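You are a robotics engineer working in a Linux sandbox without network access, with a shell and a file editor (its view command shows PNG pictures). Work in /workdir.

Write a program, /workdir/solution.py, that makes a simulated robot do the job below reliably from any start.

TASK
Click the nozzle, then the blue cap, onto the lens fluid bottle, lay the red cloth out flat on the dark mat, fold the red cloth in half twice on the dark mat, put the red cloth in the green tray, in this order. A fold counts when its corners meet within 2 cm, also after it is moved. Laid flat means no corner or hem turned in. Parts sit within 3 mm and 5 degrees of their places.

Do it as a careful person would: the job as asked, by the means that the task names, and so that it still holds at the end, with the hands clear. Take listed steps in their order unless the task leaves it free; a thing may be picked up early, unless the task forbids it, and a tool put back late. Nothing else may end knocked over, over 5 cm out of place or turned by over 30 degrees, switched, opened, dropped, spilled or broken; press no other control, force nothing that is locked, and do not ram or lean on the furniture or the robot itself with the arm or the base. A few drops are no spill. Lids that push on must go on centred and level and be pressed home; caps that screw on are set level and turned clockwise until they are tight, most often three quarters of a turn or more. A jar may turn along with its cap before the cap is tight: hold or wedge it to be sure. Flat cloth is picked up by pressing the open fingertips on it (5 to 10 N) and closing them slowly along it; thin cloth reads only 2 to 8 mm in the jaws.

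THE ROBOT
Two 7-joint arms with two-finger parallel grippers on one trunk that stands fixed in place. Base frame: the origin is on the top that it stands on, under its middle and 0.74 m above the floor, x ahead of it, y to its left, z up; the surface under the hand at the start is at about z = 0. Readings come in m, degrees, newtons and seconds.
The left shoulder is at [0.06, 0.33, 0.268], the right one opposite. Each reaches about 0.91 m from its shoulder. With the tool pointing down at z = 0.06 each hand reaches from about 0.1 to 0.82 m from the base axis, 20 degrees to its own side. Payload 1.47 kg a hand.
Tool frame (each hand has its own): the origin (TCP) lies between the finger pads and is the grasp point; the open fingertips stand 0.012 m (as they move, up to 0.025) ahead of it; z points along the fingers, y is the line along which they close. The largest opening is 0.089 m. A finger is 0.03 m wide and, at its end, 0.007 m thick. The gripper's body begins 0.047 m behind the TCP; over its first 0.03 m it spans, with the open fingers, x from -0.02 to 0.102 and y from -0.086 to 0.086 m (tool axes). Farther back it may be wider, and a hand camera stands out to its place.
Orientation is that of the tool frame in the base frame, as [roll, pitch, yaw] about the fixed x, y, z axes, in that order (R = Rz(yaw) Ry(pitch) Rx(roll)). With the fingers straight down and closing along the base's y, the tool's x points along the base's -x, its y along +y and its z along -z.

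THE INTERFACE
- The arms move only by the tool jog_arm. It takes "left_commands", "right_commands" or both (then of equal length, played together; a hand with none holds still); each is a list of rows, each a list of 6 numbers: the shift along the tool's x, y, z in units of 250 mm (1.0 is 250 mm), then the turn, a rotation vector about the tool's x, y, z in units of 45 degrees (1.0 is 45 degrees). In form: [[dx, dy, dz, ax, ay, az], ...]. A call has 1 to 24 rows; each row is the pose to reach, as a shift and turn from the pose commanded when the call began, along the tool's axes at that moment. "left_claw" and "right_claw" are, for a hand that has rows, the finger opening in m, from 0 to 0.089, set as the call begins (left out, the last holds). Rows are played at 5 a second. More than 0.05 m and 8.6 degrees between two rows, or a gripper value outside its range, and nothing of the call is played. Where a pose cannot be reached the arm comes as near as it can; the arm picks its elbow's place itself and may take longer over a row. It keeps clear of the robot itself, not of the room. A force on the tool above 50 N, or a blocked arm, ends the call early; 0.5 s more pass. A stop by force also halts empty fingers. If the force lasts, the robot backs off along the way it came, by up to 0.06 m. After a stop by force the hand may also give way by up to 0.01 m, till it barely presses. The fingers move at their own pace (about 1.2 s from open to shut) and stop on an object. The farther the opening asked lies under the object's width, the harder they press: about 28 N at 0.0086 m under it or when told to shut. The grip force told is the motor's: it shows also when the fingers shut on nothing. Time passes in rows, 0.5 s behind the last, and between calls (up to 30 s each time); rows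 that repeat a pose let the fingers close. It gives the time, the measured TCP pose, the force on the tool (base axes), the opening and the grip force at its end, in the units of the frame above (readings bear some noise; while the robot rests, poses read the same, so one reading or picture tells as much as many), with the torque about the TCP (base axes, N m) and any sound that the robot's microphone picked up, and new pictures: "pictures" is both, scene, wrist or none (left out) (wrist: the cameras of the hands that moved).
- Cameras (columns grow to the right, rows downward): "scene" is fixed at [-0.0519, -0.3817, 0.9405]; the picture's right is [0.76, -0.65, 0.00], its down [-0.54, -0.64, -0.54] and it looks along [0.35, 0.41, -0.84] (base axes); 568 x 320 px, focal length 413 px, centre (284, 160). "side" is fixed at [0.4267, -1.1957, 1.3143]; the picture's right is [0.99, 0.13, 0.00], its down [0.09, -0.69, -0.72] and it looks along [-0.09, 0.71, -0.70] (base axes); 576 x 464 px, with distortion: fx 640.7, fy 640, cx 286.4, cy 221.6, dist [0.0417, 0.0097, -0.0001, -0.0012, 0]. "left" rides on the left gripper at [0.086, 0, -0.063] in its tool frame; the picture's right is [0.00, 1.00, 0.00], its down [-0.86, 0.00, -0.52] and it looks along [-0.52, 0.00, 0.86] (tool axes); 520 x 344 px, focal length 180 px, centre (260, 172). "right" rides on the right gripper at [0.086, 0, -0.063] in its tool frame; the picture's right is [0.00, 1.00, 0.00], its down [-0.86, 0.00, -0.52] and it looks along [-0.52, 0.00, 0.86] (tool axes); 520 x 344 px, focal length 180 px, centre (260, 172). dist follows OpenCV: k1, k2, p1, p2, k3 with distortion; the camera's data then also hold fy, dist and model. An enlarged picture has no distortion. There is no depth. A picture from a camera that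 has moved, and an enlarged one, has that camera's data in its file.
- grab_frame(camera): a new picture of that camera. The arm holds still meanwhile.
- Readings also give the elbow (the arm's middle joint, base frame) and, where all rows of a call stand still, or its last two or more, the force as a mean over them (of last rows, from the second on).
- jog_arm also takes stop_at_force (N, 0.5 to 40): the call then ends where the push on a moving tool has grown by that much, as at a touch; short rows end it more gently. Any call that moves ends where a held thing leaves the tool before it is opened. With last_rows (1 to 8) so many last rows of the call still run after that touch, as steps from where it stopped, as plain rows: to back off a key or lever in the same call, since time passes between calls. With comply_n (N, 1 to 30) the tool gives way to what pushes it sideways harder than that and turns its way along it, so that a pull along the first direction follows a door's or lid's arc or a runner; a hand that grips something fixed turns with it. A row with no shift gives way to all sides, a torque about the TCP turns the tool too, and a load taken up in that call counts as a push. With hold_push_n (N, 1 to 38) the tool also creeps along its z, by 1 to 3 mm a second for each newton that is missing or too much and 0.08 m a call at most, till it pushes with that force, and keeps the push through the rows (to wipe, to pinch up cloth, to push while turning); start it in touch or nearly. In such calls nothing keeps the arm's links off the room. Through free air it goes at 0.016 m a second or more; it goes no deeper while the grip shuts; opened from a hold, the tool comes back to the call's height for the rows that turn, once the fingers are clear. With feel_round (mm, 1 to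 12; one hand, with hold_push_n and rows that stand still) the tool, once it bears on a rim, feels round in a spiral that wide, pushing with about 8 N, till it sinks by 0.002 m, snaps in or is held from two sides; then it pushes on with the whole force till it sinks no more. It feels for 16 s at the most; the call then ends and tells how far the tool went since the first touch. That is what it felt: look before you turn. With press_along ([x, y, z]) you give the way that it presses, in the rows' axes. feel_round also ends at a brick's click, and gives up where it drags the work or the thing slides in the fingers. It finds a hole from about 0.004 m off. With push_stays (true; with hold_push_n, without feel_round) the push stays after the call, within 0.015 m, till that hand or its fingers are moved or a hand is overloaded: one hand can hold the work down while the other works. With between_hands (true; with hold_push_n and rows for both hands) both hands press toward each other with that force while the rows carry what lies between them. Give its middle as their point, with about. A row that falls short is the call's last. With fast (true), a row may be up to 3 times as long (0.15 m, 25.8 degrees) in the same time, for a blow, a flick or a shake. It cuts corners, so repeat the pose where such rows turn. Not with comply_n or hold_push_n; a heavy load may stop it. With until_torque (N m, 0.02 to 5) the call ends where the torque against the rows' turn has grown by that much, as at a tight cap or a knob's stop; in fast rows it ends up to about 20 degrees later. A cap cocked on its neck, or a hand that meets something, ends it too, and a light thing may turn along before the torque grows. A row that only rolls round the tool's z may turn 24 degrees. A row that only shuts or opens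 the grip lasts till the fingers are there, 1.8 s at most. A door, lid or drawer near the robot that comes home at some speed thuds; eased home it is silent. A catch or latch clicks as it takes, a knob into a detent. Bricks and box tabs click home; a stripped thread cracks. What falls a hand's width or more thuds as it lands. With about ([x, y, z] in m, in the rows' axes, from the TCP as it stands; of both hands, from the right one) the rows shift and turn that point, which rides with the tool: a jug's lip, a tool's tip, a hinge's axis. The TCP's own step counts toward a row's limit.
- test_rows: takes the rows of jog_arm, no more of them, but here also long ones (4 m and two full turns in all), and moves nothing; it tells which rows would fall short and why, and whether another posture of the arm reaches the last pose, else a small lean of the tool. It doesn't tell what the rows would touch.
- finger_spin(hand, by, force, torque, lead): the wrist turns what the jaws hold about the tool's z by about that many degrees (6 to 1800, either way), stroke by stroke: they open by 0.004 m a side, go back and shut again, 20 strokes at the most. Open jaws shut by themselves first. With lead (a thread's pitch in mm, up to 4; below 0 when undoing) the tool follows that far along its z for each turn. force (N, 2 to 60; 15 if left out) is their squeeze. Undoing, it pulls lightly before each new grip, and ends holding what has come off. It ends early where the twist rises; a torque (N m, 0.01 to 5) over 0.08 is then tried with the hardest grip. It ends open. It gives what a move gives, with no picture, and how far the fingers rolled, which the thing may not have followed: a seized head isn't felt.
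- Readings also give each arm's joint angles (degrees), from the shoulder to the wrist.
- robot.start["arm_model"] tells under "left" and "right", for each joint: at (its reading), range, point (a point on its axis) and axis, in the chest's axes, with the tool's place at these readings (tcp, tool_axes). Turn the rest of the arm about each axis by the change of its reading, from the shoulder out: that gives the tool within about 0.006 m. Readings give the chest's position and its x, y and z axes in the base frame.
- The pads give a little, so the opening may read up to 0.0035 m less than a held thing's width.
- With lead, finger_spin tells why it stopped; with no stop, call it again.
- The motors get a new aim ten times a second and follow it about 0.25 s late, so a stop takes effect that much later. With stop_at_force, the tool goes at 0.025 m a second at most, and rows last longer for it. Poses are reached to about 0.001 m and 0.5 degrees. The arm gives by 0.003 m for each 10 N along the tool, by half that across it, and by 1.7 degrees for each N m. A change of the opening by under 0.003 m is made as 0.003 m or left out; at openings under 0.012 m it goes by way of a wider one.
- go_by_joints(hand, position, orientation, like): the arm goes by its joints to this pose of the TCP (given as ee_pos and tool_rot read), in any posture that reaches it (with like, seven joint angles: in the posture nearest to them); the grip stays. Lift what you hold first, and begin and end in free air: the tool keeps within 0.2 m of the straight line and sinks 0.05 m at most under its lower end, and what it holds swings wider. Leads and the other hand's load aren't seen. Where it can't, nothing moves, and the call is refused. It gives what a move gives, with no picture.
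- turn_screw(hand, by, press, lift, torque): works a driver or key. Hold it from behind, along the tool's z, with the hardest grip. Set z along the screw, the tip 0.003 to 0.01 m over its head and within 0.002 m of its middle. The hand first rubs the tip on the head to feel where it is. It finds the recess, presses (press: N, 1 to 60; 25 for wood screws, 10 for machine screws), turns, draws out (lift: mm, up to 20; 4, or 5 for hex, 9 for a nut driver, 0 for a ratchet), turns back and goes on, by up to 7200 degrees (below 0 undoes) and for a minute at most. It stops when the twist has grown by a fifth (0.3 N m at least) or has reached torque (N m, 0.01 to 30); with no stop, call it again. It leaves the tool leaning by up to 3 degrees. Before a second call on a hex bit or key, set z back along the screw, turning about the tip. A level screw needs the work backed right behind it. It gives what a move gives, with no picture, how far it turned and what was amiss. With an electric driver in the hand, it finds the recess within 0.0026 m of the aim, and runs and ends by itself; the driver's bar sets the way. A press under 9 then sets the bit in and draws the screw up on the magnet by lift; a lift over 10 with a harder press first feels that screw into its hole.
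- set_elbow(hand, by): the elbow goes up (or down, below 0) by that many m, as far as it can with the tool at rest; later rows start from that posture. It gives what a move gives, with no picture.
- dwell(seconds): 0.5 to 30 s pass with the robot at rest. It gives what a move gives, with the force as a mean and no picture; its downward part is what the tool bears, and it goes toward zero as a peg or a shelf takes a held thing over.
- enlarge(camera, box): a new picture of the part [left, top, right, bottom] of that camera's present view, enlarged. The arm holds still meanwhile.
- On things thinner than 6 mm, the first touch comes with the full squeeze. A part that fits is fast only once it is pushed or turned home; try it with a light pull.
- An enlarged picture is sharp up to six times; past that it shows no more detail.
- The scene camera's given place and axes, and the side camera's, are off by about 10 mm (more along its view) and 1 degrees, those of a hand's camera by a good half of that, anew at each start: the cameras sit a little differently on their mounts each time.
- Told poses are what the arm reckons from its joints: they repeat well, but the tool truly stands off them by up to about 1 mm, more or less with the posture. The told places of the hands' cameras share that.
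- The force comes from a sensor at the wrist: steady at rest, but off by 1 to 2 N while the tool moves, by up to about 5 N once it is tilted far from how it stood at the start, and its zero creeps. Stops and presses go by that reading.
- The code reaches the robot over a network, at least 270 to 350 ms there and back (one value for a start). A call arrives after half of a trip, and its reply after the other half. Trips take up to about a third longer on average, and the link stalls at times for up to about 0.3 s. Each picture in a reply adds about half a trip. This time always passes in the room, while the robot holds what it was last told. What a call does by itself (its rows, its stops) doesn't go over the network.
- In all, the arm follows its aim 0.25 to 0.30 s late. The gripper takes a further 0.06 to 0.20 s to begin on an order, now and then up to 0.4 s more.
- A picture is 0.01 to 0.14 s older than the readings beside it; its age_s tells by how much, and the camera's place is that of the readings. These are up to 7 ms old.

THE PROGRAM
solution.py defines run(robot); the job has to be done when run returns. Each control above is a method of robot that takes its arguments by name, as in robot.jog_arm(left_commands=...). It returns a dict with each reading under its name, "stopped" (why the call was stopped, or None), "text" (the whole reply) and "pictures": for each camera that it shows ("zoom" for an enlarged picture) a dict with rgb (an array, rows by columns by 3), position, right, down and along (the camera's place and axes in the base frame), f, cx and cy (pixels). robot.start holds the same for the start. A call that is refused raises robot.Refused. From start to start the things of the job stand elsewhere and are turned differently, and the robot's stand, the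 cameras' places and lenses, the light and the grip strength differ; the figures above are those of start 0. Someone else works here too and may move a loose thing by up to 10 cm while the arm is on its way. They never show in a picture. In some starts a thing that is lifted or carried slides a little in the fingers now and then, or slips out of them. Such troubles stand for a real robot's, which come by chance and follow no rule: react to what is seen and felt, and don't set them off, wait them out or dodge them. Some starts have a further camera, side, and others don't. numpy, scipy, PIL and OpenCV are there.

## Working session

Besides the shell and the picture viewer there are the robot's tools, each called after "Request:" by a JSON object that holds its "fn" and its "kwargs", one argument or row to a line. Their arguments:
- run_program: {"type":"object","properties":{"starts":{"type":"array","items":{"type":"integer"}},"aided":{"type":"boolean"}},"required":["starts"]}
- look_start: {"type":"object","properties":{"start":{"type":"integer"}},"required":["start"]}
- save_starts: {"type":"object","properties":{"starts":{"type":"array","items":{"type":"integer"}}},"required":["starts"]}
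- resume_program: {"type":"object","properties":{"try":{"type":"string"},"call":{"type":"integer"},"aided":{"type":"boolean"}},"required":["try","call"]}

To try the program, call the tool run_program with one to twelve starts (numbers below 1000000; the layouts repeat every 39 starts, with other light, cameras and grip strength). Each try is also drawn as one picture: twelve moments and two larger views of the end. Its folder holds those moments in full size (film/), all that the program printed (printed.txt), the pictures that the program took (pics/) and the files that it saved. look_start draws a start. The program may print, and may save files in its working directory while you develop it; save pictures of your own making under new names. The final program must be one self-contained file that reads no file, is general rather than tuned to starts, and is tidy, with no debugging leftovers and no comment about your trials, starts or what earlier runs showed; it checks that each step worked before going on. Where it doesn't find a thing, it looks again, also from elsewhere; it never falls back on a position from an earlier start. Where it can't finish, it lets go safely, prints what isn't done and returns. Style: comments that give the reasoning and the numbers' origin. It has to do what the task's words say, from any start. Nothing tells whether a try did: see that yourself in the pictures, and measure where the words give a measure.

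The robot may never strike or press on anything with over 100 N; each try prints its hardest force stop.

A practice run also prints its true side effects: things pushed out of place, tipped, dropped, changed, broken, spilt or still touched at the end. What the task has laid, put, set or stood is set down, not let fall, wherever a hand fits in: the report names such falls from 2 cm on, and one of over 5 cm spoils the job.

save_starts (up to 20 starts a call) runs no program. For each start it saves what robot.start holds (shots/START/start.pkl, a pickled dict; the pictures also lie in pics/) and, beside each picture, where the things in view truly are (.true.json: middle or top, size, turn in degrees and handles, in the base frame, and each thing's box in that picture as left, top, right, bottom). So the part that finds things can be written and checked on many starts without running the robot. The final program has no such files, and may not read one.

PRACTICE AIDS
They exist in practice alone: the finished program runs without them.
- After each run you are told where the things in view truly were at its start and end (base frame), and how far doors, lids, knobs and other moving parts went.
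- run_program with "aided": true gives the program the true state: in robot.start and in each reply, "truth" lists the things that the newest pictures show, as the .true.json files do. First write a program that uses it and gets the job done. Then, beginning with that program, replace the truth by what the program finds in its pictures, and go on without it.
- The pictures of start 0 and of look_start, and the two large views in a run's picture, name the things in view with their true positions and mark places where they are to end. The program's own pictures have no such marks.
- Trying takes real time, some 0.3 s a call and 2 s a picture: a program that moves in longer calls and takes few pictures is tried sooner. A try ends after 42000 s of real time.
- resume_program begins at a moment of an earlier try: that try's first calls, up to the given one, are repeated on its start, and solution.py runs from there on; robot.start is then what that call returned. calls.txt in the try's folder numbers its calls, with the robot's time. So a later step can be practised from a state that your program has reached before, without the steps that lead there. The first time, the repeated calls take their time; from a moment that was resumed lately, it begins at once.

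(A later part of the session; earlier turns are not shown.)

```bash
cd /workdir && cat dev/space.py dev/clothsee.py dev/bench.py dev/cloth.py
```

```text
def body(hand, pose):
    """Balls (x, y, z, radius) that cover the arm at this pose, with its elbow up.

    The hand's sizes are those told for the gripper and its camera; upper arm (0.298 m) and forearm
    (0.351 m) come from the arm model.
    """
    R, shoulder = pose.R, SHOULDER[hand]
    own = np.array([[0, 0, 0.005, 0.025], [0, 0.055, -0.055, 0.032], [0, -0.055, -0.055, 0.032],
                    [0.075, 0.025, -0.075, 0.035], [0.075, -0.025, -0.075, 0.035],
                    [0, 0, -0.09, 0.05], [0, 0, -0.14, 0.05], [0, 0, -0.19, 0.05], [0, 0, -0.25, 0.055]])
    flange = pose.p - 0.247 * R[:, 2] - shoulder
    wrist = flange - 0.076 * unit(flange - R[:, 2] * (flange @ R[:, 2]))
    span = np.linalg.norm(wrist)
    along = (0.298 ** 2 - 0.351 ** 2 + span ** 2) / (2 * span)
    up = unit(np.array([0, 0, span ** 2]) - wrist * wrist[2])
    elbow = wrist / span * along + up * np.sqrt(max(0.298 ** 2 - along ** 2, 0))
    links = np.vstack([np.linspace(wrist, elbow, 7), np.linspace(elbow, 0 * elbow, 6)[1:]]) + shoulder
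    return np.vstack([np.c_[pose.p + own[:, :3] @ R.T, own[:, 3]], np.c_[links, np.full(len(links), 0.06)]])


def gap(balls, others):
    between = np.linalg.norm(balls[:, None, :3] - others[None, :, :3], axis=2)
    return float((between - balls[:, None, 3] - others[None, :, 3]).min())


def post(xy, height, radius):
    return np.array([[xy[0], xy[1], z, radius] for z in np.arange(0, height + 0.001, radius)])


class Room:
    """What is known of the table: the mat, the tray and the places of the small things."""

    def __init__(self):
        self.mat = self.tray = None
        self.things = {}

    def before_wall(self, balls):
        """A wall stands 10 cm behind the mat, and further right a window sill juts out to 6 cm."""
        free = np.where(balls[:, 1] - balls[:, 3] < self.mat.middle[1] - 0.1, 0.055, 0.085)
        return float((self.mat.middle[0] + self.mat.size[0] / 2 + free - balls[:, 0] - balls[:, 3]).min())

    def off_wall(self, hand, pose):
        """The pose, leant back about the fingertips as far as the arm's reach and the wall ask for."""
        for lean in range(0, 36, 3):
            leant = within_reach(hand, pose.but(lean=pose.lean + (lean, 0)))
            leant = leant.but(xy=pose.xy - FINGERTIP * (leant.R - pose.R)[:2, 2])
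            if self.before_wall(body(hand, leant)) > 0.003:
                break
        return leant

    def margin(self, poses):
        """The least room, in m, that the hands at these poses have; below 0 they can't be there."""
        balls = {hand: body(hand, pose) for hand, pose in poses.items()}
        room = [gap(*balls.values())] if len(balls) == 2 else []
        for hand, pose in poses.items():
            own = balls[hand]
            room += [0.645 - stretch(hand, pose), stretch(hand, pose) - 0.138, arm_radius(hand, pose.xy) - 0.15,
                     (168 - abs(pose.yaw - arm_azimuth(hand, pose.xy))) / 1000,
                     self.before_wall(own),
                     gap(own[:9], np.vstack([post((0, 0), 0.6, 0.035), post(SHOULDER[hand], 0.27, 0.065)]))]
            if "bottle" in self.things:
                room.append(gap(own, post(self.things["bottle"], 0.08, 0.026)) - 0.01)
            if pose.z < 0.055:
                room.append(abs(self.tray.outside(pose.xy)) - 0.025)
        return min(room)

SIDE = 0.29     # the cloth is a square of this side


class Tip:
    """A point where the cloth's outline turns outward sharply."""

    def __init__(self, shape, index):
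        line, count = shape.line, len(shape.line)
        self.index = index
        fits = []
        for way in (1, -1):
            arm = line[(index + way * np.arange(3, 15)) % count]
            middle = arm.mean(axis=0)
            axis = np.linalg.svd(arm - middle)[2][0]
            fits.append((middle, axis * np.sign(axis @ (arm[-1] - arm[0]))))
        (p, a), (q, b) = fits
        self.arms = (a, b)
        self.angle = float(np.degrees(np.arccos(np.clip(a @ b, -1, 1))))
        self.inward = unit(a + b + 0.01 * left_of(a - b))
        self.xy = line[index]
        apex = p + a * np.linalg.lstsq(np.c_[a, -b], q - p, rcond=None)[0][0]
        if dist(apex, self.xy) < 0.005:
            self.xy = apex
        # The odds of a true corner lying flat fall with the sheen and with the angle's distance from
        # a right one (a logistic fit on tips whose kind was known).
        odds = np.exp(-2.7 - min(abs(self.angle - 88), 40) / 19) / (self.sheen(shape) + 0.005)
        self.chance = odds / (1 + odds)

    def sheen(self, shape):
        """How pale the rim is near the tip: a fold shines where it turns down, a hem doesn't."""
        near = (self.index + np.arange(-14, 15)) % len(shape.line)
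        inward = np.array([unit(left_of(shape.line[(k + 2) % len(shape.line)] - shape.line[k - 2])) for k in near])
        # Cuts across the outline, from 4 mm outside to 10 mm inside.
        rgb = shape.plan.sample(shape.line[near, None] + np.linspace(-0.004, 0.01, 15)[:, None] * inward[:, None]) + 1
        pale = rgb[..., 1:].mean(axis=-1)
        rim = pale[:, 3:10].max(axis=1) - np.maximum(pale[:, 0], pale[:, -3:].mean(axis=1))
        body = (pale / rgb[..., 0])[:, 7:]
        return np.maximum(rim, 0).mean() / np.median(rgb[:, -4:, 0]) + np.clip(body - np.percentile(body, 20), 0, 1).mean()


class Shape:
    """The cloth as one picture shows it from above."""

    def __init__(self, plan, mask):
        self.plan, self.mask = plan, mask
        self.area = mask.sum() * plan.step ** 2
        self.middle = plan.place(np.argwhere(mask).mean(axis=0)[::-1])
        raw = ndimage.gaussian_filter1d(plan.place(outline(mask)), 1.2, axis=0, mode="wrap")
        if cv2.contourArea(raw.astype(np.float32), oriented=True) < 0:
            raw = raw[::-1]
        raw = np.vstack([raw, raw[:1]])
        run = np.r_[0, np.cumsum(np.linalg.norm(np.diff(raw, axis=0), axis=1))]
        # The outline runs counterclockwise with a point every 2 mm.
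        self.line = np.stack([np.interp(np.arange(0, run[-1], 0.002), run, raw[:, k]) for k in (0, 1)], axis=1)
        ahead, behind = np.roll(self.line, -7, axis=0) - self.line, self.line - np.roll(self.line, 7, axis=0)
        turn = np.degrees(np.arctan2(behind[:, 0] * ahead[:, 1] - behind[:, 1] * ahead[:, 0],
                                     np.sum(behind * ahead, axis=1)))
        peaks = (turn > 35) & (turn == ndimage.maximum_filter1d(turn, 15, mode="wrap"))
        self.tips = [Tip(self, index) for index in np.flatnonzero(peaks)]
        self.whole = not (cv2.dilate(mask.astype(np.uint8), disc(4)) & ~plan.seen).any()
        self.corners = self.fit_corners()
        self.sides = np.linalg.norm(np.roll(self.corners, -1, axis=0) - self.corners, axis=1)
        self.missing = np.array([-self.depth(corner) for corner in self.corners])

    def fit_corners(self):
        """Counterclockwise corners of the four straight lines that follow the outline best."""
        box = Rectangle.around(self.line).corners()
        corners = box
        for _ in range(2):
            along = np.roll(corners, -1, axis=0) - corners
            length = np.maximum(np.linalg.norm(along, axis=1), 1e-6)
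            offset = self.line[:, None] - corners
            share = np.sum(offset * along, axis=2) / length ** 2
            away = np.abs(offset[..., 0] * along[:, 1] - offset[..., 1] * along[:, 0]) / length
            fits = []
            for side in range(4):
                points = self.line[(away.argmin(axis=1) == side) & (np.abs(share[:, side] - 0.5) < 0.4)]
                if len(points) < 10:
                    return box
                fits.append(cv2.fitLine((points * 1000).astype(np.float32), cv2.DIST_HUBER, 1.0, 0.01, 0.01)[:, 0])
            corners = np.array([(a[2:] + a[:2] * np.linalg.lstsq(np.c_[a[:2], -b[:2]], b[2:] - a[2:], rcond=None)[0][0])
                                for a, b in zip(np.roll(fits, 1, axis=0), fits)], float) / 1000
            if np.abs(corners - box).max() > 0.05:
                return box
        return corners

    def lane(self, side, share):
        """The ends of a line right across the cloth, from the opposite side to a place along this one."""
        a, b, c, d = np.roll(self.corners, -side, axis=0)
        return d + (c - d) * share, a + (b - a) * share

    def span(self, start, end):
        """How far from `start` toward `end` the cloth begins and ends, in a band 4 mm wide."""
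        way, offsets = unit(end - start), self.line - start
        runs = (offsets @ way)[np.abs(offsets @ left_of(way)) < 0.002]
        return (runs.min(), runs.max()) if len(runs) else (0.0, 0.0)

    def roughness(self, start, end):
        """How much the cloth's shading varies along a line; ridges and loose hems raise it."""
        light = np.log(self.plan.sample(np.linspace(start, end, 30)[None])[0, :, 0] + 5)
        return float(np.abs(np.diff(ndimage.gaussian_filter1d(light, 1))).sum())

    def depth(self, xy):
        """How far inside the outline a point lies (below 0: outside)."""
        return cv2.pointPolygonTest((self.line * 1000).astype(np.float32), tuple(np.asarray(xy) * 1000.0), True) / 1000


def find_cloth(picture, around, reach=0.3, step=0.001, z=0.002):
    """The largest red patch near a place, or None."""
    plan = Plan(picture, np.asarray(around) - reach, np.asarray(around) + reach, step, z)
    rgb = cv2.GaussianBlur(plan.rgb, (0, 0), 0.7)
    red = redness(rgb) * plan.seen
    core = next(blobs(cv2.morphologyEx((red > 0.2).astype(np.uint8), cv2.MORPH_OPEN, disc(2))), None)
    if core is None or core.sum() * step ** 2 < 0.004:
        return None
    mask = red > 0.5 * np.median(red[core])
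    # Where the cloth slopes away from the camera it shines pale pink, while the table is yellowish.
    r, g, b = np.moveaxis(rgb, -1, 0)
    pink = (r - g - np.abs(g - b) > 0.06 * r) & (g > 1.2 * np.median(g[core])) & plan.seen
    mask |= pink & (ndimage.distance_transform_edt(~mask) * step < 0.008)
    mask = cv2.morphologyEx(mask.astype(np.uint8), cv2.MORPH_CLOSE, disc(2))
    return Shape(plan, ndimage.binary_fill_holes(next(m for m in blobs(mask) if (m & core).any())))

FINGERTIP = 0.025   # nearly shut, the fingertips stand this far ahead of the TCP
CLEAR = 0.20        # at this height the fingers pass over everything on the table


def by_fingertips(hand, xy, yaw, lean=(0.0, 0.0)):
    """The pose whose shut fingertips touch the table at xy."""
    pose = within_reach(hand, Pose(xy, FINGERTIP, wrist_yaw(hand, xy, yaw), lean))
    return pose.but(xy=pose.xy - FINGERTIP * pose.R[:2, 2])


def astride(hand, xy, yaw, lean=(0.0, 0.0)):
    """The pose whose open fingertips touch the table to both sides of xy.

    For reach it may only lean along the gap between them, or one finger would stay in the air. It
    then stands on the fingers' rear corners, 15 mm from their middle, so it goes forward for that.
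    """
    yaw = wrist_yaw(hand, xy, yaw)
    for more in sorted(range(-39, 40, 3), key=abs):
        pose = Pose(xy + heading(yaw) * np.clip(more / 600, -0.01, 0.01), FINGERTIP, yaw, lean + heading(yaw) * more)
        pose = pose.but(xy=pose.xy - FINGERTIP * pose.R[:2, 2])
        if 0.148 < stretch(hand, pose) < 0.635:
            return pose
    return Pose(xy, FINGERTIP, yaw, lean)


class Bench(Arms):
    """The arms with their cameras, and what they have found out about the table."""

    def __init__(self, robot):
        super().__init__(robot)
        self.room = Room()
        self.mounts = {hand: np.zeros(6) for hand in HANDS}
        # Where a hand waits: high, on its own side, out of the other hand's way and view.
        self.parking = {"left": Pose((0.26, 0.48), 0.28, 10), "right": Pose((0.33, -0.27), 0.30, 0)}

    def go(self, hand, pose):
        """Take an empty hand to a pose high over the table, with its fingers open."""
        if self.aim[hand].z < CLEAR - 0.01 or self.opening(hand) < OPEN - 0.005:
            self.move({hand: self.aim[hand].but(z=max(CLEAR, self.aim[hand].z))}, claw=OPEN)
        try:
            self.swing(hand, pose)
        except self.robot.Refused:
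            self.move({hand: within_reach(hand, pose)}, rest=1)

    def park(self, hand):
        if dist(self.aim[hand].p, self.parking[hand].p) > 0.01:
            self.go(hand, self.parking[hand])

    def picture(self, hand):
        return Picture(self.note(self.robot.grab_frame(camera=hand))["pictures"][hand], self.mounts[hand])

    def close_up(self, hand, picture, points, border=8):
        """An enlarged picture of the part of the present view that holds these points."""
        pixels = picture.project(points)
        low = np.maximum(pixels.min(axis=0) - border, 0)
        high = np.minimum(pixels.max(axis=0) + border, picture.rgb.shape[1::-1])
        box = [int(edge) for edge in (*low, *high)]
        return Picture(self.robot.enlarge(camera=hand, box=box)["pictures"]["zoom"], self.mounts[hand])

    def look(self, hand, xy, height, yaw):
        self.park(OTHER[hand])
        self.go(hand, camera_over(hand, xy, height, yaw))
        return self.picture(hand)

    def touch(self, hand, pose, thickness=0.012):
        """Lower the hand at this place until the fingertips meet what lies there, no thicker than told."""
        # The force reading wavers while the tool moves, so a stop in mid-air is no touch.
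        for _ in range(3):
            self.move({hand: pose.but(z=FINGERTIP - 0.02)}, speed=0.025, stop_at_force=3)
            if self.aim[hand].z < FINGERTIP + thickness:
                return True
        return False

    def shift(self, hands, by=(0.0, 0.0), up=0.0, **options):
        return self.move({hand: self.aim[hand].but(xy=self.aim[hand].xy + by, z=self.aim[hand].z + up)
                          for hand in hands}, **options)

    def rise(self, hands, z=CLEAR, **options):
        return self.move({hand: within_reach(hand, self.aim[hand].but(z=z)) for hand in hands}, **options)

def midpoint(poses):
    return (poses["left"].xy + poses["right"].xy) / 2


def bearing(poses):
    """Azimuth of the line from the right hand to the left."""
    return azimuth(poses["left"].xy - poses["right"].xy)


def width(poses):
    return dist(poses["left"].xy, poses["right"].xy)


def carried(poses, middle, z, turn=0.0, wider=0.0):
    """Two hands moved as one body: turned about their middle, which goes to a new place."""
    spin = np.array([heading(turn), left_of(heading(turn))]).T
    offsets = {hand: spin @ (pose.xy - midpoint(poses)) for hand, pose in poses.items()}
    return {hand: Pose(middle + offsets[hand] + unit(offsets[hand]) * wider / 2, z, pose.yaw + turn, spin @ pose.lean)
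            for hand, pose in poses.items()}


def upright(poses):
    return {hand: pose.but(lean=(0, 0)) for hand, pose in poses.items()}


def eased(poses):
    """Two-hand poses, leant as far as the arms need to reach them and to keep clear of each other."""
    poses = {hand: within_reach(hand, pose) for hand, pose in poses.items()}
    right, left = poses["right"], body("left", poses["left"])
    # The mat lies before the left shoulder, so it is the right wrist that has to keep back.
    for lean in range(0, 25, 3):
        leant = right.but(lean=right.lean + heading(arm_azimuth("right", right.xy) + 25) * lean)
        leant = leant.but(xy=right.xy - FINGERTIP * (leant.R - right.R)[:2, 2])
        if gap(left, body("right", leant)) > 0.008:
            break
    return {"left": poses["left"], "right": leant}


def above(poses):
    """Where hands come to their grips and leave them: high over them, and two hands 6 cm farther apart."""
    if len(poses) == 2:
        return eased(carried(poses, midpoint(poses), CLEAR, wider=0.06))
    return {hand: within_reach(hand, pose.but(z=CLEAR)) for hand, pose in poses.items()}


def by_hand(steps):
    """A list of two-hand poses as two lists of poses."""
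    steps = [eased(step) for step in steps]
    return {hand: [step[hand] for step in steps] for hand in HANDS}


def strain(poses):
    """A small cost for leaning and for wrists far from the middle of their range, in m of room."""
    return sum(np.linalg.norm(pose.lean) / 5000 + abs(pose.yaw - arm_azimuth(hand, pose.xy)) / 100000
               for hand, pose in poses.items())


class ClothWork:
    """What all work on the cloth needs: seeing it, pinching it and letting it go."""

    def __init__(self, bench):
        self.bench, self.room = bench, bench.room

    def view(self, tag=""):
        """The cloth's shape, from above and enlarged."""
        bench, mat = self.bench, self.room.mat
        around = self.room.things["cloth"]
        for turn in (20, -25, 70, 0):
            hand = "right" if around[1] < mat.middle[1] - 0.24 else "left"
            yaw = arm_azimuth(hand, around) + (turn if hand == "left" else -turn)
            picture = bench.look(hand, around, 0.42, yaw)
            shape = find_cloth(picture, around, 0.4, 0.002)
            if shape is None:
                around = mat.middle if hand == "right" else mat.middle - (0.1, 0.45)
                continue
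            around = self.room.things["cloth"] = shape.middle
            if shape.whole:
                break
        if shape is None:
            raise Failed("the red cloth is nowhere in sight")
        picture = bench.close_up(hand, picture, at_height(shape.line, 0.002))
        shape = find_cloth(picture, shape.middle, 0.26) or shape
        label(self, shape, picture, hand, tag)  #DEV
        return shape

    def hover(self, poses):
        """Bring the hands over their grips, each from its outer side; a hand with none waits aside."""
        bench = self.bench
        for hand in HANDS:
            if hand not in poses or (hand == "right" and dist(bench.aim[hand].xy, poses.get("left", poses[hand]).xy) < 0.3):
                bench.park(hand)
        for hand, pose in sorted(above(poses).items()):
            bench.go(hand, pose)

    def set_on(self, poses, opening, thickness=0.012):
        """Set the fingertips, opened so far, on the cloth."""
        self.bench.move({hand: pose.but(z=0.05) for hand, pose in poses.items()}, claw=opening, rest=1)
        for hand, pose in poses.items():
            self.bench.touch(hand, pose, thickness)

    def pinch(self, poses):
        """Pinch up the top layer of cloth under each hand; returns the hands that hold it.

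        A light push takes only the top layer. A hand that gets nothing tries once more: wider,
        firmer and a little farther in.
        """
        self.hover(poses)
        empty = poses
        for opening, push, pre in ((0.045, 5, V.pick("pre", (0, 1))), (0.06, 9, 1)):
            self.set_on(empty, opening)
            if pre:
                self.bench.stay(empty, 2, hold_push_n=push)
            self.bench.stay(empty, 2, hold_push_n=push + 1, claw=0.0055)
            held = self.shut(empty)
            empty = {hand: pose.but(xy=pose.xy + 0.007 * unit(self.room.things["cloth"] - pose.xy))
                     for hand, pose in empty.items() if hand not in held}
            if not empty:
                break
        return self.holding(poses)

    def gather(self, poses, opening, draw, push=7.0):
        """Pinch up all layers under each hand; returns the hands that hold them.

        Under a firm push the fingers draw all layers in alike, till they stand as nested ridges.
        The rest of the way is shut off the table, where no layer can be pushed out underneath.
        """
        bench = self.bench
        self.hover(poses)
        self.set_on(poses, opening)
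        bench.stay(poses, 3, hold_push_n=push)
        for gap_now in np.linspace(opening, opening - draw, 5)[1:]:
            bench.move({hand: pose.but(z=bench.aim[hand].z) for hand, pose in poses.items()},
                       rest=1, hold_push_n=push, claw=gap_now)
        bench.shift(poses, up=V.pick("lift", (0.006, 0.009)), speed=0.05, rest=1)
        return self.shut(poses)

    def shut(self, hands):
        self.bench.stay(hands, claw=0.0)
        self.bench.shift(hands, up=0.02, speed=0.1, rest=1)
        LOG("PINCH", [(h, self.bench.opening(h), self.bench.reading[h + "_grasp_force"]) for h in hands])  #DEV
        return self.holding(hands)

    def holding(self, hands):
        # One layer of cloth reads about 1 mm in the jaws.
        return [hand for hand in hands if self.bench.opening(hand) > 0.0006]

    def unpinch(self, hands, way=(0.0, 0.0)):
        """Open under a light push, the rear finger standing still: that draws the ridge out flat again."""
        bench, goals = self.bench, {}
        bench.move({hand: bench.aim[hand].but(z=FINGERTIP + 0.004) for hand in hands}, speed=0.1)
        bench.stay(hands, 2, hold_push_n=5)
        for hand in hands:
            pose = bench.aim[hand]
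            jaws = heading(pose.yaw + 90)
            goals[hand] = pose.but(xy=pose.xy + jaws * np.clip(0.04 * jaws @ way, -0.025, 0.025))
        bench.move(goals, speed=0.03, rest=2, claw=0.055, hold_push_n=5)
        self.withdraw(hands)

    def withdraw(self, hands):
        self.bench.shift(hands, up=0.04, speed=0.1)
        self.bench.move(above({hand: self.bench.aim[hand] for hand in hands}), claw=OPEN)

    def grip_room(self, poses):
        """The least room that the hands have at these grips and on their way down to them."""
        room = self.room.margin(poses)
        return min(room, self.room.margin(above(poses)) + 0.005) if room > -0.01 else room

    def path_room(self, steps):
        """The least room that the hands, and the cloth that hangs between them, have along a path."""
        room = []
        for step in steps:
            line = np.linspace(step["left"].xy, step["right"].xy, 12)
            near = np.linalg.norm(line - self.room.things["bottle"], axis=1).min()
            room += [self.room.margin(eased(step)), near - 0.05 if step["left"].z < 0.35 else 1]
        return min(room)
```

```bash
cd /workdir && cat dev/flatten.py
```

```text
def grips_at(shape, tip, toward):
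    """Places to pinch a tip, each with the azimuth of the ridge that the jaws will raise; the best first."""
    arms = sorted(tip.arms, key=lambda arm: -arm @ toward)
    if 72 < tip.angle < 108 and tip.chance > 0.3:
        # A square corner is taken just inside one hem, best with the ridge along the line that will be
        # pulled taut; a tab stays under the outer finger, which later draws the ridge out again.
        grips = [(tip.xy + along * 0.013 + across * 0.031, azimuth(-along)) for along, across in (arms, arms[::-1])]
        grips = [grip for grip in grips if shape.depth(grip[0]) > 0.007]
        if grips:
            return grips
    # Otherwise go in toward the bulk of the cloth nearby: a crease made close to a corner stays as a dog-ear.
    cloth = shape.plan.place(np.argwhere(shape.mask)[::5, ::-1])
    inward = unit(cloth[np.linalg.norm(cloth - tip.xy, axis=1) < 0.06].mean(axis=0) - tip.xy)
    if tip.angle > 140:
        return [(tip.xy + inward * 0.031, azimuth(inward) + 90 + turn) for turn in (0, 30, -30)]
    return [(tip.xy + inward * DEEP, azimuth(-inward) + turn) for turn in (0, 35, -35)]


def pair_worth(shape, a, b):
    """How well two tips promise to open the cloth. Best are the two ends of one hem."""
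    length, worth = dist(a.xy, b.xy), 0.0
    for tip, other in ((a, b), (b, a)):
        aside = np.degrees(np.arccos(np.clip(max(arm @ unit(other.xy - tip.xy) for arm in tip.arms), -1, 1)))
        worth += tip.chance * np.interp(aside, (12, 35), (2.0, 1.0))
    # Tips farther apart than a hem is long would fold the cloth to a triangle.
    return worth + np.interp(length, (0.15, 0.27, 0.305, 0.33), (0.0, 1.0, 1.0, -0.5 if shape.area < 0.4 * SIDE ** 2 else -2.5))


class Flattener(ClothWork):
    """Lays the cloth out flat on the mat."""

    def __init__(self, bench):
        super().__init__(bench)
        self.random = np.random.default_rng(0)
        self.last_held, self.missed, self.last_area = [], [], 0.0
        # The flat cloth is to lie as far right as tray and bottle allow, for the right arm's reach.
        mat = self.room.mat
        for y in np.arange(max(mat.middle[1] - 0.06, 0.10), mat.middle[1] + 0.08, 0.01):
            sheet = Rectangle((0.41, y), 0, (SIDE + 0.08, SIDE))
            hem = np.linspace(*sheet.corners()[2:], 9)
            if self.room.tray.outside(hem).min() > 0.04 and sheet.outside(self.room.things["bottle"]) > 0.07:
                break
        self.place = sheet.middle

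    def lay_flat(self):
        """Spread the cloth by its best corners until it lies open, then sweep out what is left."""
        swept, pulls = [], 0
        for _ in range(ROUNDS):
            shape = self.view(tag="flat")
            on_mat = self.room.mat.outside(shape.line).max() < 0 < self.room.tray.outside(shape.line).min() - 0.005
            lies_open = shape.area > 0.8 * SIDE ** 2 and shape.sides.min() > 0.22 and shape.missing.max() < 0.03
            if on_mat and lies_open:
                faults = self.faults(shape)
                LOG("FAULTS", [(round(1000 * f[0]), f[1], f[2]) for f in faults if f[0] > 0.008])  #DEV
                if self.sweep_worst(shape, faults, swept):
                    continue
                # A corner that was once turned in keeps a slight curl, which shortens its lane.
                if max(faults)[0] < 0.012:
                    if pulls < 2 and self.square_up(shape):
                        pulls += 1
                        continue
                    return shape
            # What sweeping leaves is folded under. A large flap falls open when the cloth hangs; a
            # small one has set, and has to come to the top.
            stuck = shape.area < self.last_area + 0.03 * SIDE ** 2
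            turn_over = on_mat and lies_open and (stuck or shape.area > 0.97 * SIDE ** 2)
            plan = self.plan_spread(shape, stuck, turn_over)
            swept, pulls, self.last_held, self.last_area = [], 0, [], 0.0 if turn_over else shape.area
            if plan:
                self.spread(*plan)
            else:
                self.fetch(shape)
        raise Failed("the cloth would not lie flat")

    def fetch(self, shape):
        """Lift the cloth by one tip, so that it unfolds by its weight, and draw it out on the mat."""
        options = []
        for tip in shape.tips:
            worth = tip.chance + 0.2 * self.random.random()
            for xy, ridge in grips_at(shape, tip, tip.arms[0])[:2]:
                for hand in HANDS:
                    for yaw in (ridge, ridge + 180):
                        pose = astride(hand, xy, yaw)
                        # In the end the cloth trails behind the hand as it lay, with the same face up.
                        last = pose.yaw + wrap(azimuth(-self.DRAW[hand]) - azimuth(tip.inward))
                        twist = abs(last - arm_azimuth(hand, self.place))
                        if self.grip_room({hand: pose}) > 0:
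                            cost = np.linalg.norm(pose.lean) / 30 + max(twist - 100, 0) / 200 + arm_radius(hand, xy)
                            options.append((worth - cost - 30 * strain({hand: pose}), hand, pose, last))
        if not options:
            raise Failed("the cloth shows no tip to take it by")
        _, hand, pose, last = max(options, key=lambda option: option[0])
        mark(self, [pose.xy], "fetch " + hand[0])  #DEV
        if self.pinch({hand: pose}):
            self.draw_out(hand, last)
        else:
            self.withdraw([hand])

    DRAW = {"left": heading(80), "right": heading(-80)}     # each hand draws toward its own side

    def draw_out(self, hand, yaw):
        """Carry the cloth, hanging from one hand, to the other side of the mat and draw it back across."""
        bench, way = self.bench, self.DRAW[hand]
        held = bench.aim[hand].but(lean=(0, 0))
        yaw = np.clip(yaw, *(arm_azimuth(hand, self.place) + np.array([-125, 125])))
        middle = self.room.mat.middle
        ends = [Pose(self.place + way * 0.15 + (-0.05, 0.03 + aside), 0.03, yaw) for aside in np.arange(0, 0.08, 0.01)]
        end = max(ends, key=lambda end: min(self.room.margin({hand: within_reach(hand, end.but(xy=end.xy + way * 0.02))}), 0.008)).xy
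        start = end - way * 0.335
        start[1] = np.clip(start[1], middle[1] - 0.13, bench.parking["left"].xy[1] - 0.22)
        # Hanging by a corner the cloth is 0.41 m long; from 0.54 m it clears the bottle.
        high = [held.but(z=0.25), held.but(z=0.54), Pose((held.xy + start) / 2, 0.54, (held.yaw + yaw) / 2),
                Pose(start, 0.48, yaw)]
        bench.move({hand: [within_reach(hand, pose) for pose in high]}, rest=5)
        low = [Pose(start + way * 0.01, 0.40, yaw)] + [Pose(end + way * run, z, yaw) for run, z in ((-0.025, 0.07), (0.005, 0.045), (0, 0.03))]
        bench.move({hand: [within_reach(hand, pose) for pose in low]}, speed=0.15)
        self.unpinch([hand], way)
        self.room.things["cloth"] = self.place

    def plan_spread(self, shape, stuck, turn_over):
        """The most promising pair of tips that the two hands can take, with the way to carry them."""
        pairs = []
        for a, b in itertools.combinations(shape.tips, 2):
            worth = pair_worth(shape, a, b)
            # The same two tips again would only bring the same result.
            again = sum(min(dist(xy, a.xy), dist(xy, b.xy)) < 0.07 for xy in self.last_held) == 2
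            missed = sum(min(dist(xy, a.xy), dist(xy, b.xy)) < 0.05 for xy in self.missed)
            if dist(a.xy, b.xy) > 0.12 and worth > 0:
                pairs.append((worth + 0.3 * self.random.random() - 2.0 * (again and stuck) - missed, a, b))
        pairs = first_pairs(self, shape, pairs)  #DEV
        for _, a, b in sorted(pairs, key=lambda pair: -pair[0])[:8]:
            ways = [*self.ways_to_hang(shape, a, b, turn_over), *self.ways_to_hang(shape, b, a, turn_over)]
            if ways:
                LOG("PAIR", a.k, b.k, round(dist(a.xy, b.xy), 2), "worth %.2f" % _, "over", turn_over)  #DEV
                return max(ways, key=lambda option: option[0])[1:]
        return None

    def stances(self, shape, hand, tip, toward):
        """(cost, pose) for the ways in which a hand can stand on a tip."""
        for rank, (xy, ridge) in enumerate(grips_at(shape, tip, toward)):
            for flip, lean in itertools.product((0, 180), (0, 12)):
                # Hands that stand close have to lean away from each other.
                pose = astride(hand, xy, ridge + flip, heading(ridge) * lean * np.sign(heading(ridge) @ toward))
                if self.grip_room({hand: pose}) > 0.002:
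                    yield rank / 200 + flip / 90000 + np.linalg.norm(pose.lean) / 1500, pose

    def ways_to_hang(self, shape, left, right, turn_over):
        """Workable ways (score, grips, path, direction of the lay) for these tips in these hands."""
        line = unit(left.xy - right.xy)
        if abs(wrap(90 - azimuth(line))) > 115:
            return
        stances = itertools.product(self.stances(shape, "left", left, -line), self.stances(shape, "right", right, line))
        grips = ((a + b, dict(zip(HANDS, poses))) for (a, b), poses in
                 sorted((tuple(zip(*pair)) for pair in stances), key=lambda pair: sum(pair[0])))
        for cost, poses in itertools.islice((grip for grip in grips if self.grip_room(grip[1]) > 0.002), 6):
            # Drawn on the way that it already trails, the cloth keeps the same face up.
            middle, turn = midpoint(poses), wrap(90 - bearing(poses))
            way = 1 if ((middle - shape.middle) @ heading(-turn) > -0.02) != turn_over else -1
            hang = np.array([0.225 if way > 0 else self.room.mat.middle[0] + 0.18, self.place[1]])
            # Off the mat the cloth goes up first, to pass over the bottle.
            shares = np.linspace(0, 1, 7) ** (1 if self.room.mat.outside(shape.middle) < 0 else 2.2)
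            path = [carried(upright(poses), middle + (hang - middle) * t, z, turn * t)
                    for t, z in zip(shares, (0.14, 0.25, 0.36, 0.38, 0.38, 0.38, 0.38))]
            # Near the end of its range a wrist stops turning along, and the cloth twists instead.
            twist = 0.0
            for step, share in zip(path, shares):
                for hand, limits in (("left", (-150, 140)), ("right", (-105, 190))):
                    free, middle_yaw = step[hand].yaw, arm_azimuth(hand, step[hand].xy)
                    yaw = free + (np.clip(free, *limits) - free) * min(1, 3 * share)
                    step[hand].yaw = np.clip(yaw, middle_yaw - 163, middle_yaw + 163)
                    twist = max(twist, abs(step[hand].yaw - free))
            steps = [poses] + [eased(step) for step in path]
            halfway = [{hand: a[hand].toward(b[hand], 0.5) for hand in HANDS} for a, b in zip(steps, steps[1:])]
            room = min(self.path_room(path), *(self.room.margin(step) + 0.005 for step in halfway))
            if room > 0.002:
                room = min(room, 0.01) + min(self.path_room(self.lay_path(path[-1], way, self.place[1])[-1:]), 0) / 2
                yield room - (abs(turn) + 10 * twist) / 30000 - cost, poses, path, way

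    @staticmethod
    def lay_path(poses, way, y):
        """The cloth hangs 0.245 m long; drawing it 0.04 m farther than that pulls it straight."""
        return [carried(upright(poses), np.array([midpoint(poses)[0] + way * run, y]), z)
                for run, z in ((0.02, 0.31), (0.245, 0.07), (0.29, 0.045), (0.285, 0.03))]

    def pull_taut(self):
        """Part the hands until the cloth between them pulls with 2 N, then ease off."""
        bench = self.bench
        poses = dict(bench.aim)
        middle, z = midpoint(poses), poses["left"].z
        # Grips on opposite corners are 0.35 m apart; a pull along that line would skew the weave.
        bench.move(carried(poses, middle, z, wider=0.34 - width(poses)), speed=0.025, stop_at_force=2)
        return carried(poses, middle, z, wider=width(bench.aim) - 0.005 - width(poses))

    def spread(self, poses, path, way):
        """Hang the cloth from two tips, pull them apart and draw it down flat across the mat."""
        bench = self.bench
        mark(self, [p.xy for p in poses.values()], "way %d" % way)  #DEV
        held = self.pinch(poses)
        self.missed = [] if len(held) == 2 else self.missed + [poses[hand].xy for hand in HANDS if hand not in held]
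        if len(held) < 2:
            return self.unpinch(HANDS)
        bench.move(by_hand(path))
        taut = self.pull_taut()
        held = self.holding(HANDS)
        LOG("TAUT %.3f" % width(taut), held)  #DEV
        if len(held) < 2:
            for hand in HANDS:
                if hand not in held:
                    bench.park(hand)
            for hand in held:
                self.draw_out(hand, bench.aim[hand].yaw)
            return
        bench.move(taut, rest=5)
        lays = [self.lay_path(taut, way, self.place[1] + aside) for aside in np.arange(0, 0.09, 0.01)]
        lay = max(lays, key=lambda lay: min(self.path_room(lay[1:]), 0.008))
        bench.move(by_hand(lay), speed=0.15)
        self.last_held = [bench.aim[hand].xy for hand in HANDS]
        self.unpinch(HANDS, (way, 0))
        self.room.things["cloth"] = midpoint(lay[-1]) - (way * 0.11, 0)

    def faults(self, shape):
        """(shortfall, side, share) for the lanes along both hems and the middle, toward each side."""
        return [(SIDE - np.ptp(shape.span(*shape.lane(side, share))), side, share)
                for side in range(4) for share in (0.02, 0.5, 0.98)]

    def sweep_worst(self, shape, faults, swept):
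        """Sweep along the lane that falls shortest, unless that has proved of no use. True if it swept."""
        options = []
        for shortfall, side, share in faults:
            start, end = shape.lane(side, share)
            # The fault lies at the end where the outline falls back, or else where the shading is uneven.
            cut = dist(start, end) - shape.span(start, end)[1]
            start, end = shape.lane(side, np.clip(share, 0.06, 0.94))
            way = unit(end - start)
            rough = shape.roughness(end - way * 0.08, end - way * 0.006)
            in_vain = [was for xy, along, was in swept if was < shortfall + 0.004
                       and (dist(xy, end) < 0.06 and along @ way > 0.7)]
            if shortfall > 0.007 and not in_vain and sum(was < shortfall + 0.004 for _, _, was in swept[-3:]) < 3:
                options.append((shortfall + 2 * cut + rough / 50, shortfall, start, end))
        for _, shortfall, start, end in sorted(options, key=lambda option: -option[0]):
            way = unit(end - start)
            # The finger starts behind the free edge of anything that is folded back, and runs out past the hem.
            if len(swept) < 6 and self.sweep(start + way * 0.045, end - way * (shortfall + 0.035), start + way * (SIDE + 0.012)):
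                swept.append((end, way, shortfall))
                return True
        return False

    def sweep(self, pin, start, end):
        """Hold the cloth down with one hand and slide the other's fingertips over it. False if they can't."""
        bench, way, options = self.bench, unit(end - start), []
        for hand in HANDS:
            for lean, side, turn in np.ndindex(3, 2, 4):
                poses = {hand: by_fingertips(hand, start, azimuth(way) + 90 + 180 * side, way * 12 * lean),
                         OTHER[hand]: by_fingertips(OTHER[hand], pin, azimuth(way) + 90 * turn)}
                last = within_reach(hand, poses[hand].but(xy=poses[hand].xy + end - start))
                room = min(self.grip_room(poses), self.grip_room({**poses, hand: last}))
                options.append((min(room, 0.015) - strain(poses), room, hand, poses, last))
        _, room, hand, poses, last = max(options, key=lambda option: option[0])
        LOG("SWEEP room %.3f" % room, hand, start, end)  #DEV
        if room < 0:
            return False
        mark(self, [start, end], "sweep")  #DEV
        self.hover(poses)
        self.set_on(poses, 0.012)
        bench.stay([OTHER[hand]], 3, hold_push_n=8)
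        bench.stay([hand], 2, hold_push_n=3)
        bench.move({hand: last.but(z=bench.aim[hand].z)}, speed=0.04, rest=1, hold_push_n=3)
        self.withdraw(HANDS)
        return True

    def square_up(self, shape):
        """Pull the shorter diagonal out: a woven cloth keeps a skew, which would part the folded corners."""
        diagonals = np.linalg.norm(shape.corners[:2] - shape.corners[2:], axis=1)
        LOG("SKEW", diagonals)  #DEV
        if np.ptp(diagonals) < 0.006:
            return False
        ends = shape.corners[int(np.argmin(diagonals))::2]
        for a, b in (ends, ends[::-1]):
            way = unit(b - a)
            if self.sweep(a + way * 0.04, b - way * 0.04, b + way * (np.ptp(diagonals) / 2 + V.pick("over", (0.003, 0.008)) - 0.04)):
                return True
        return False
```

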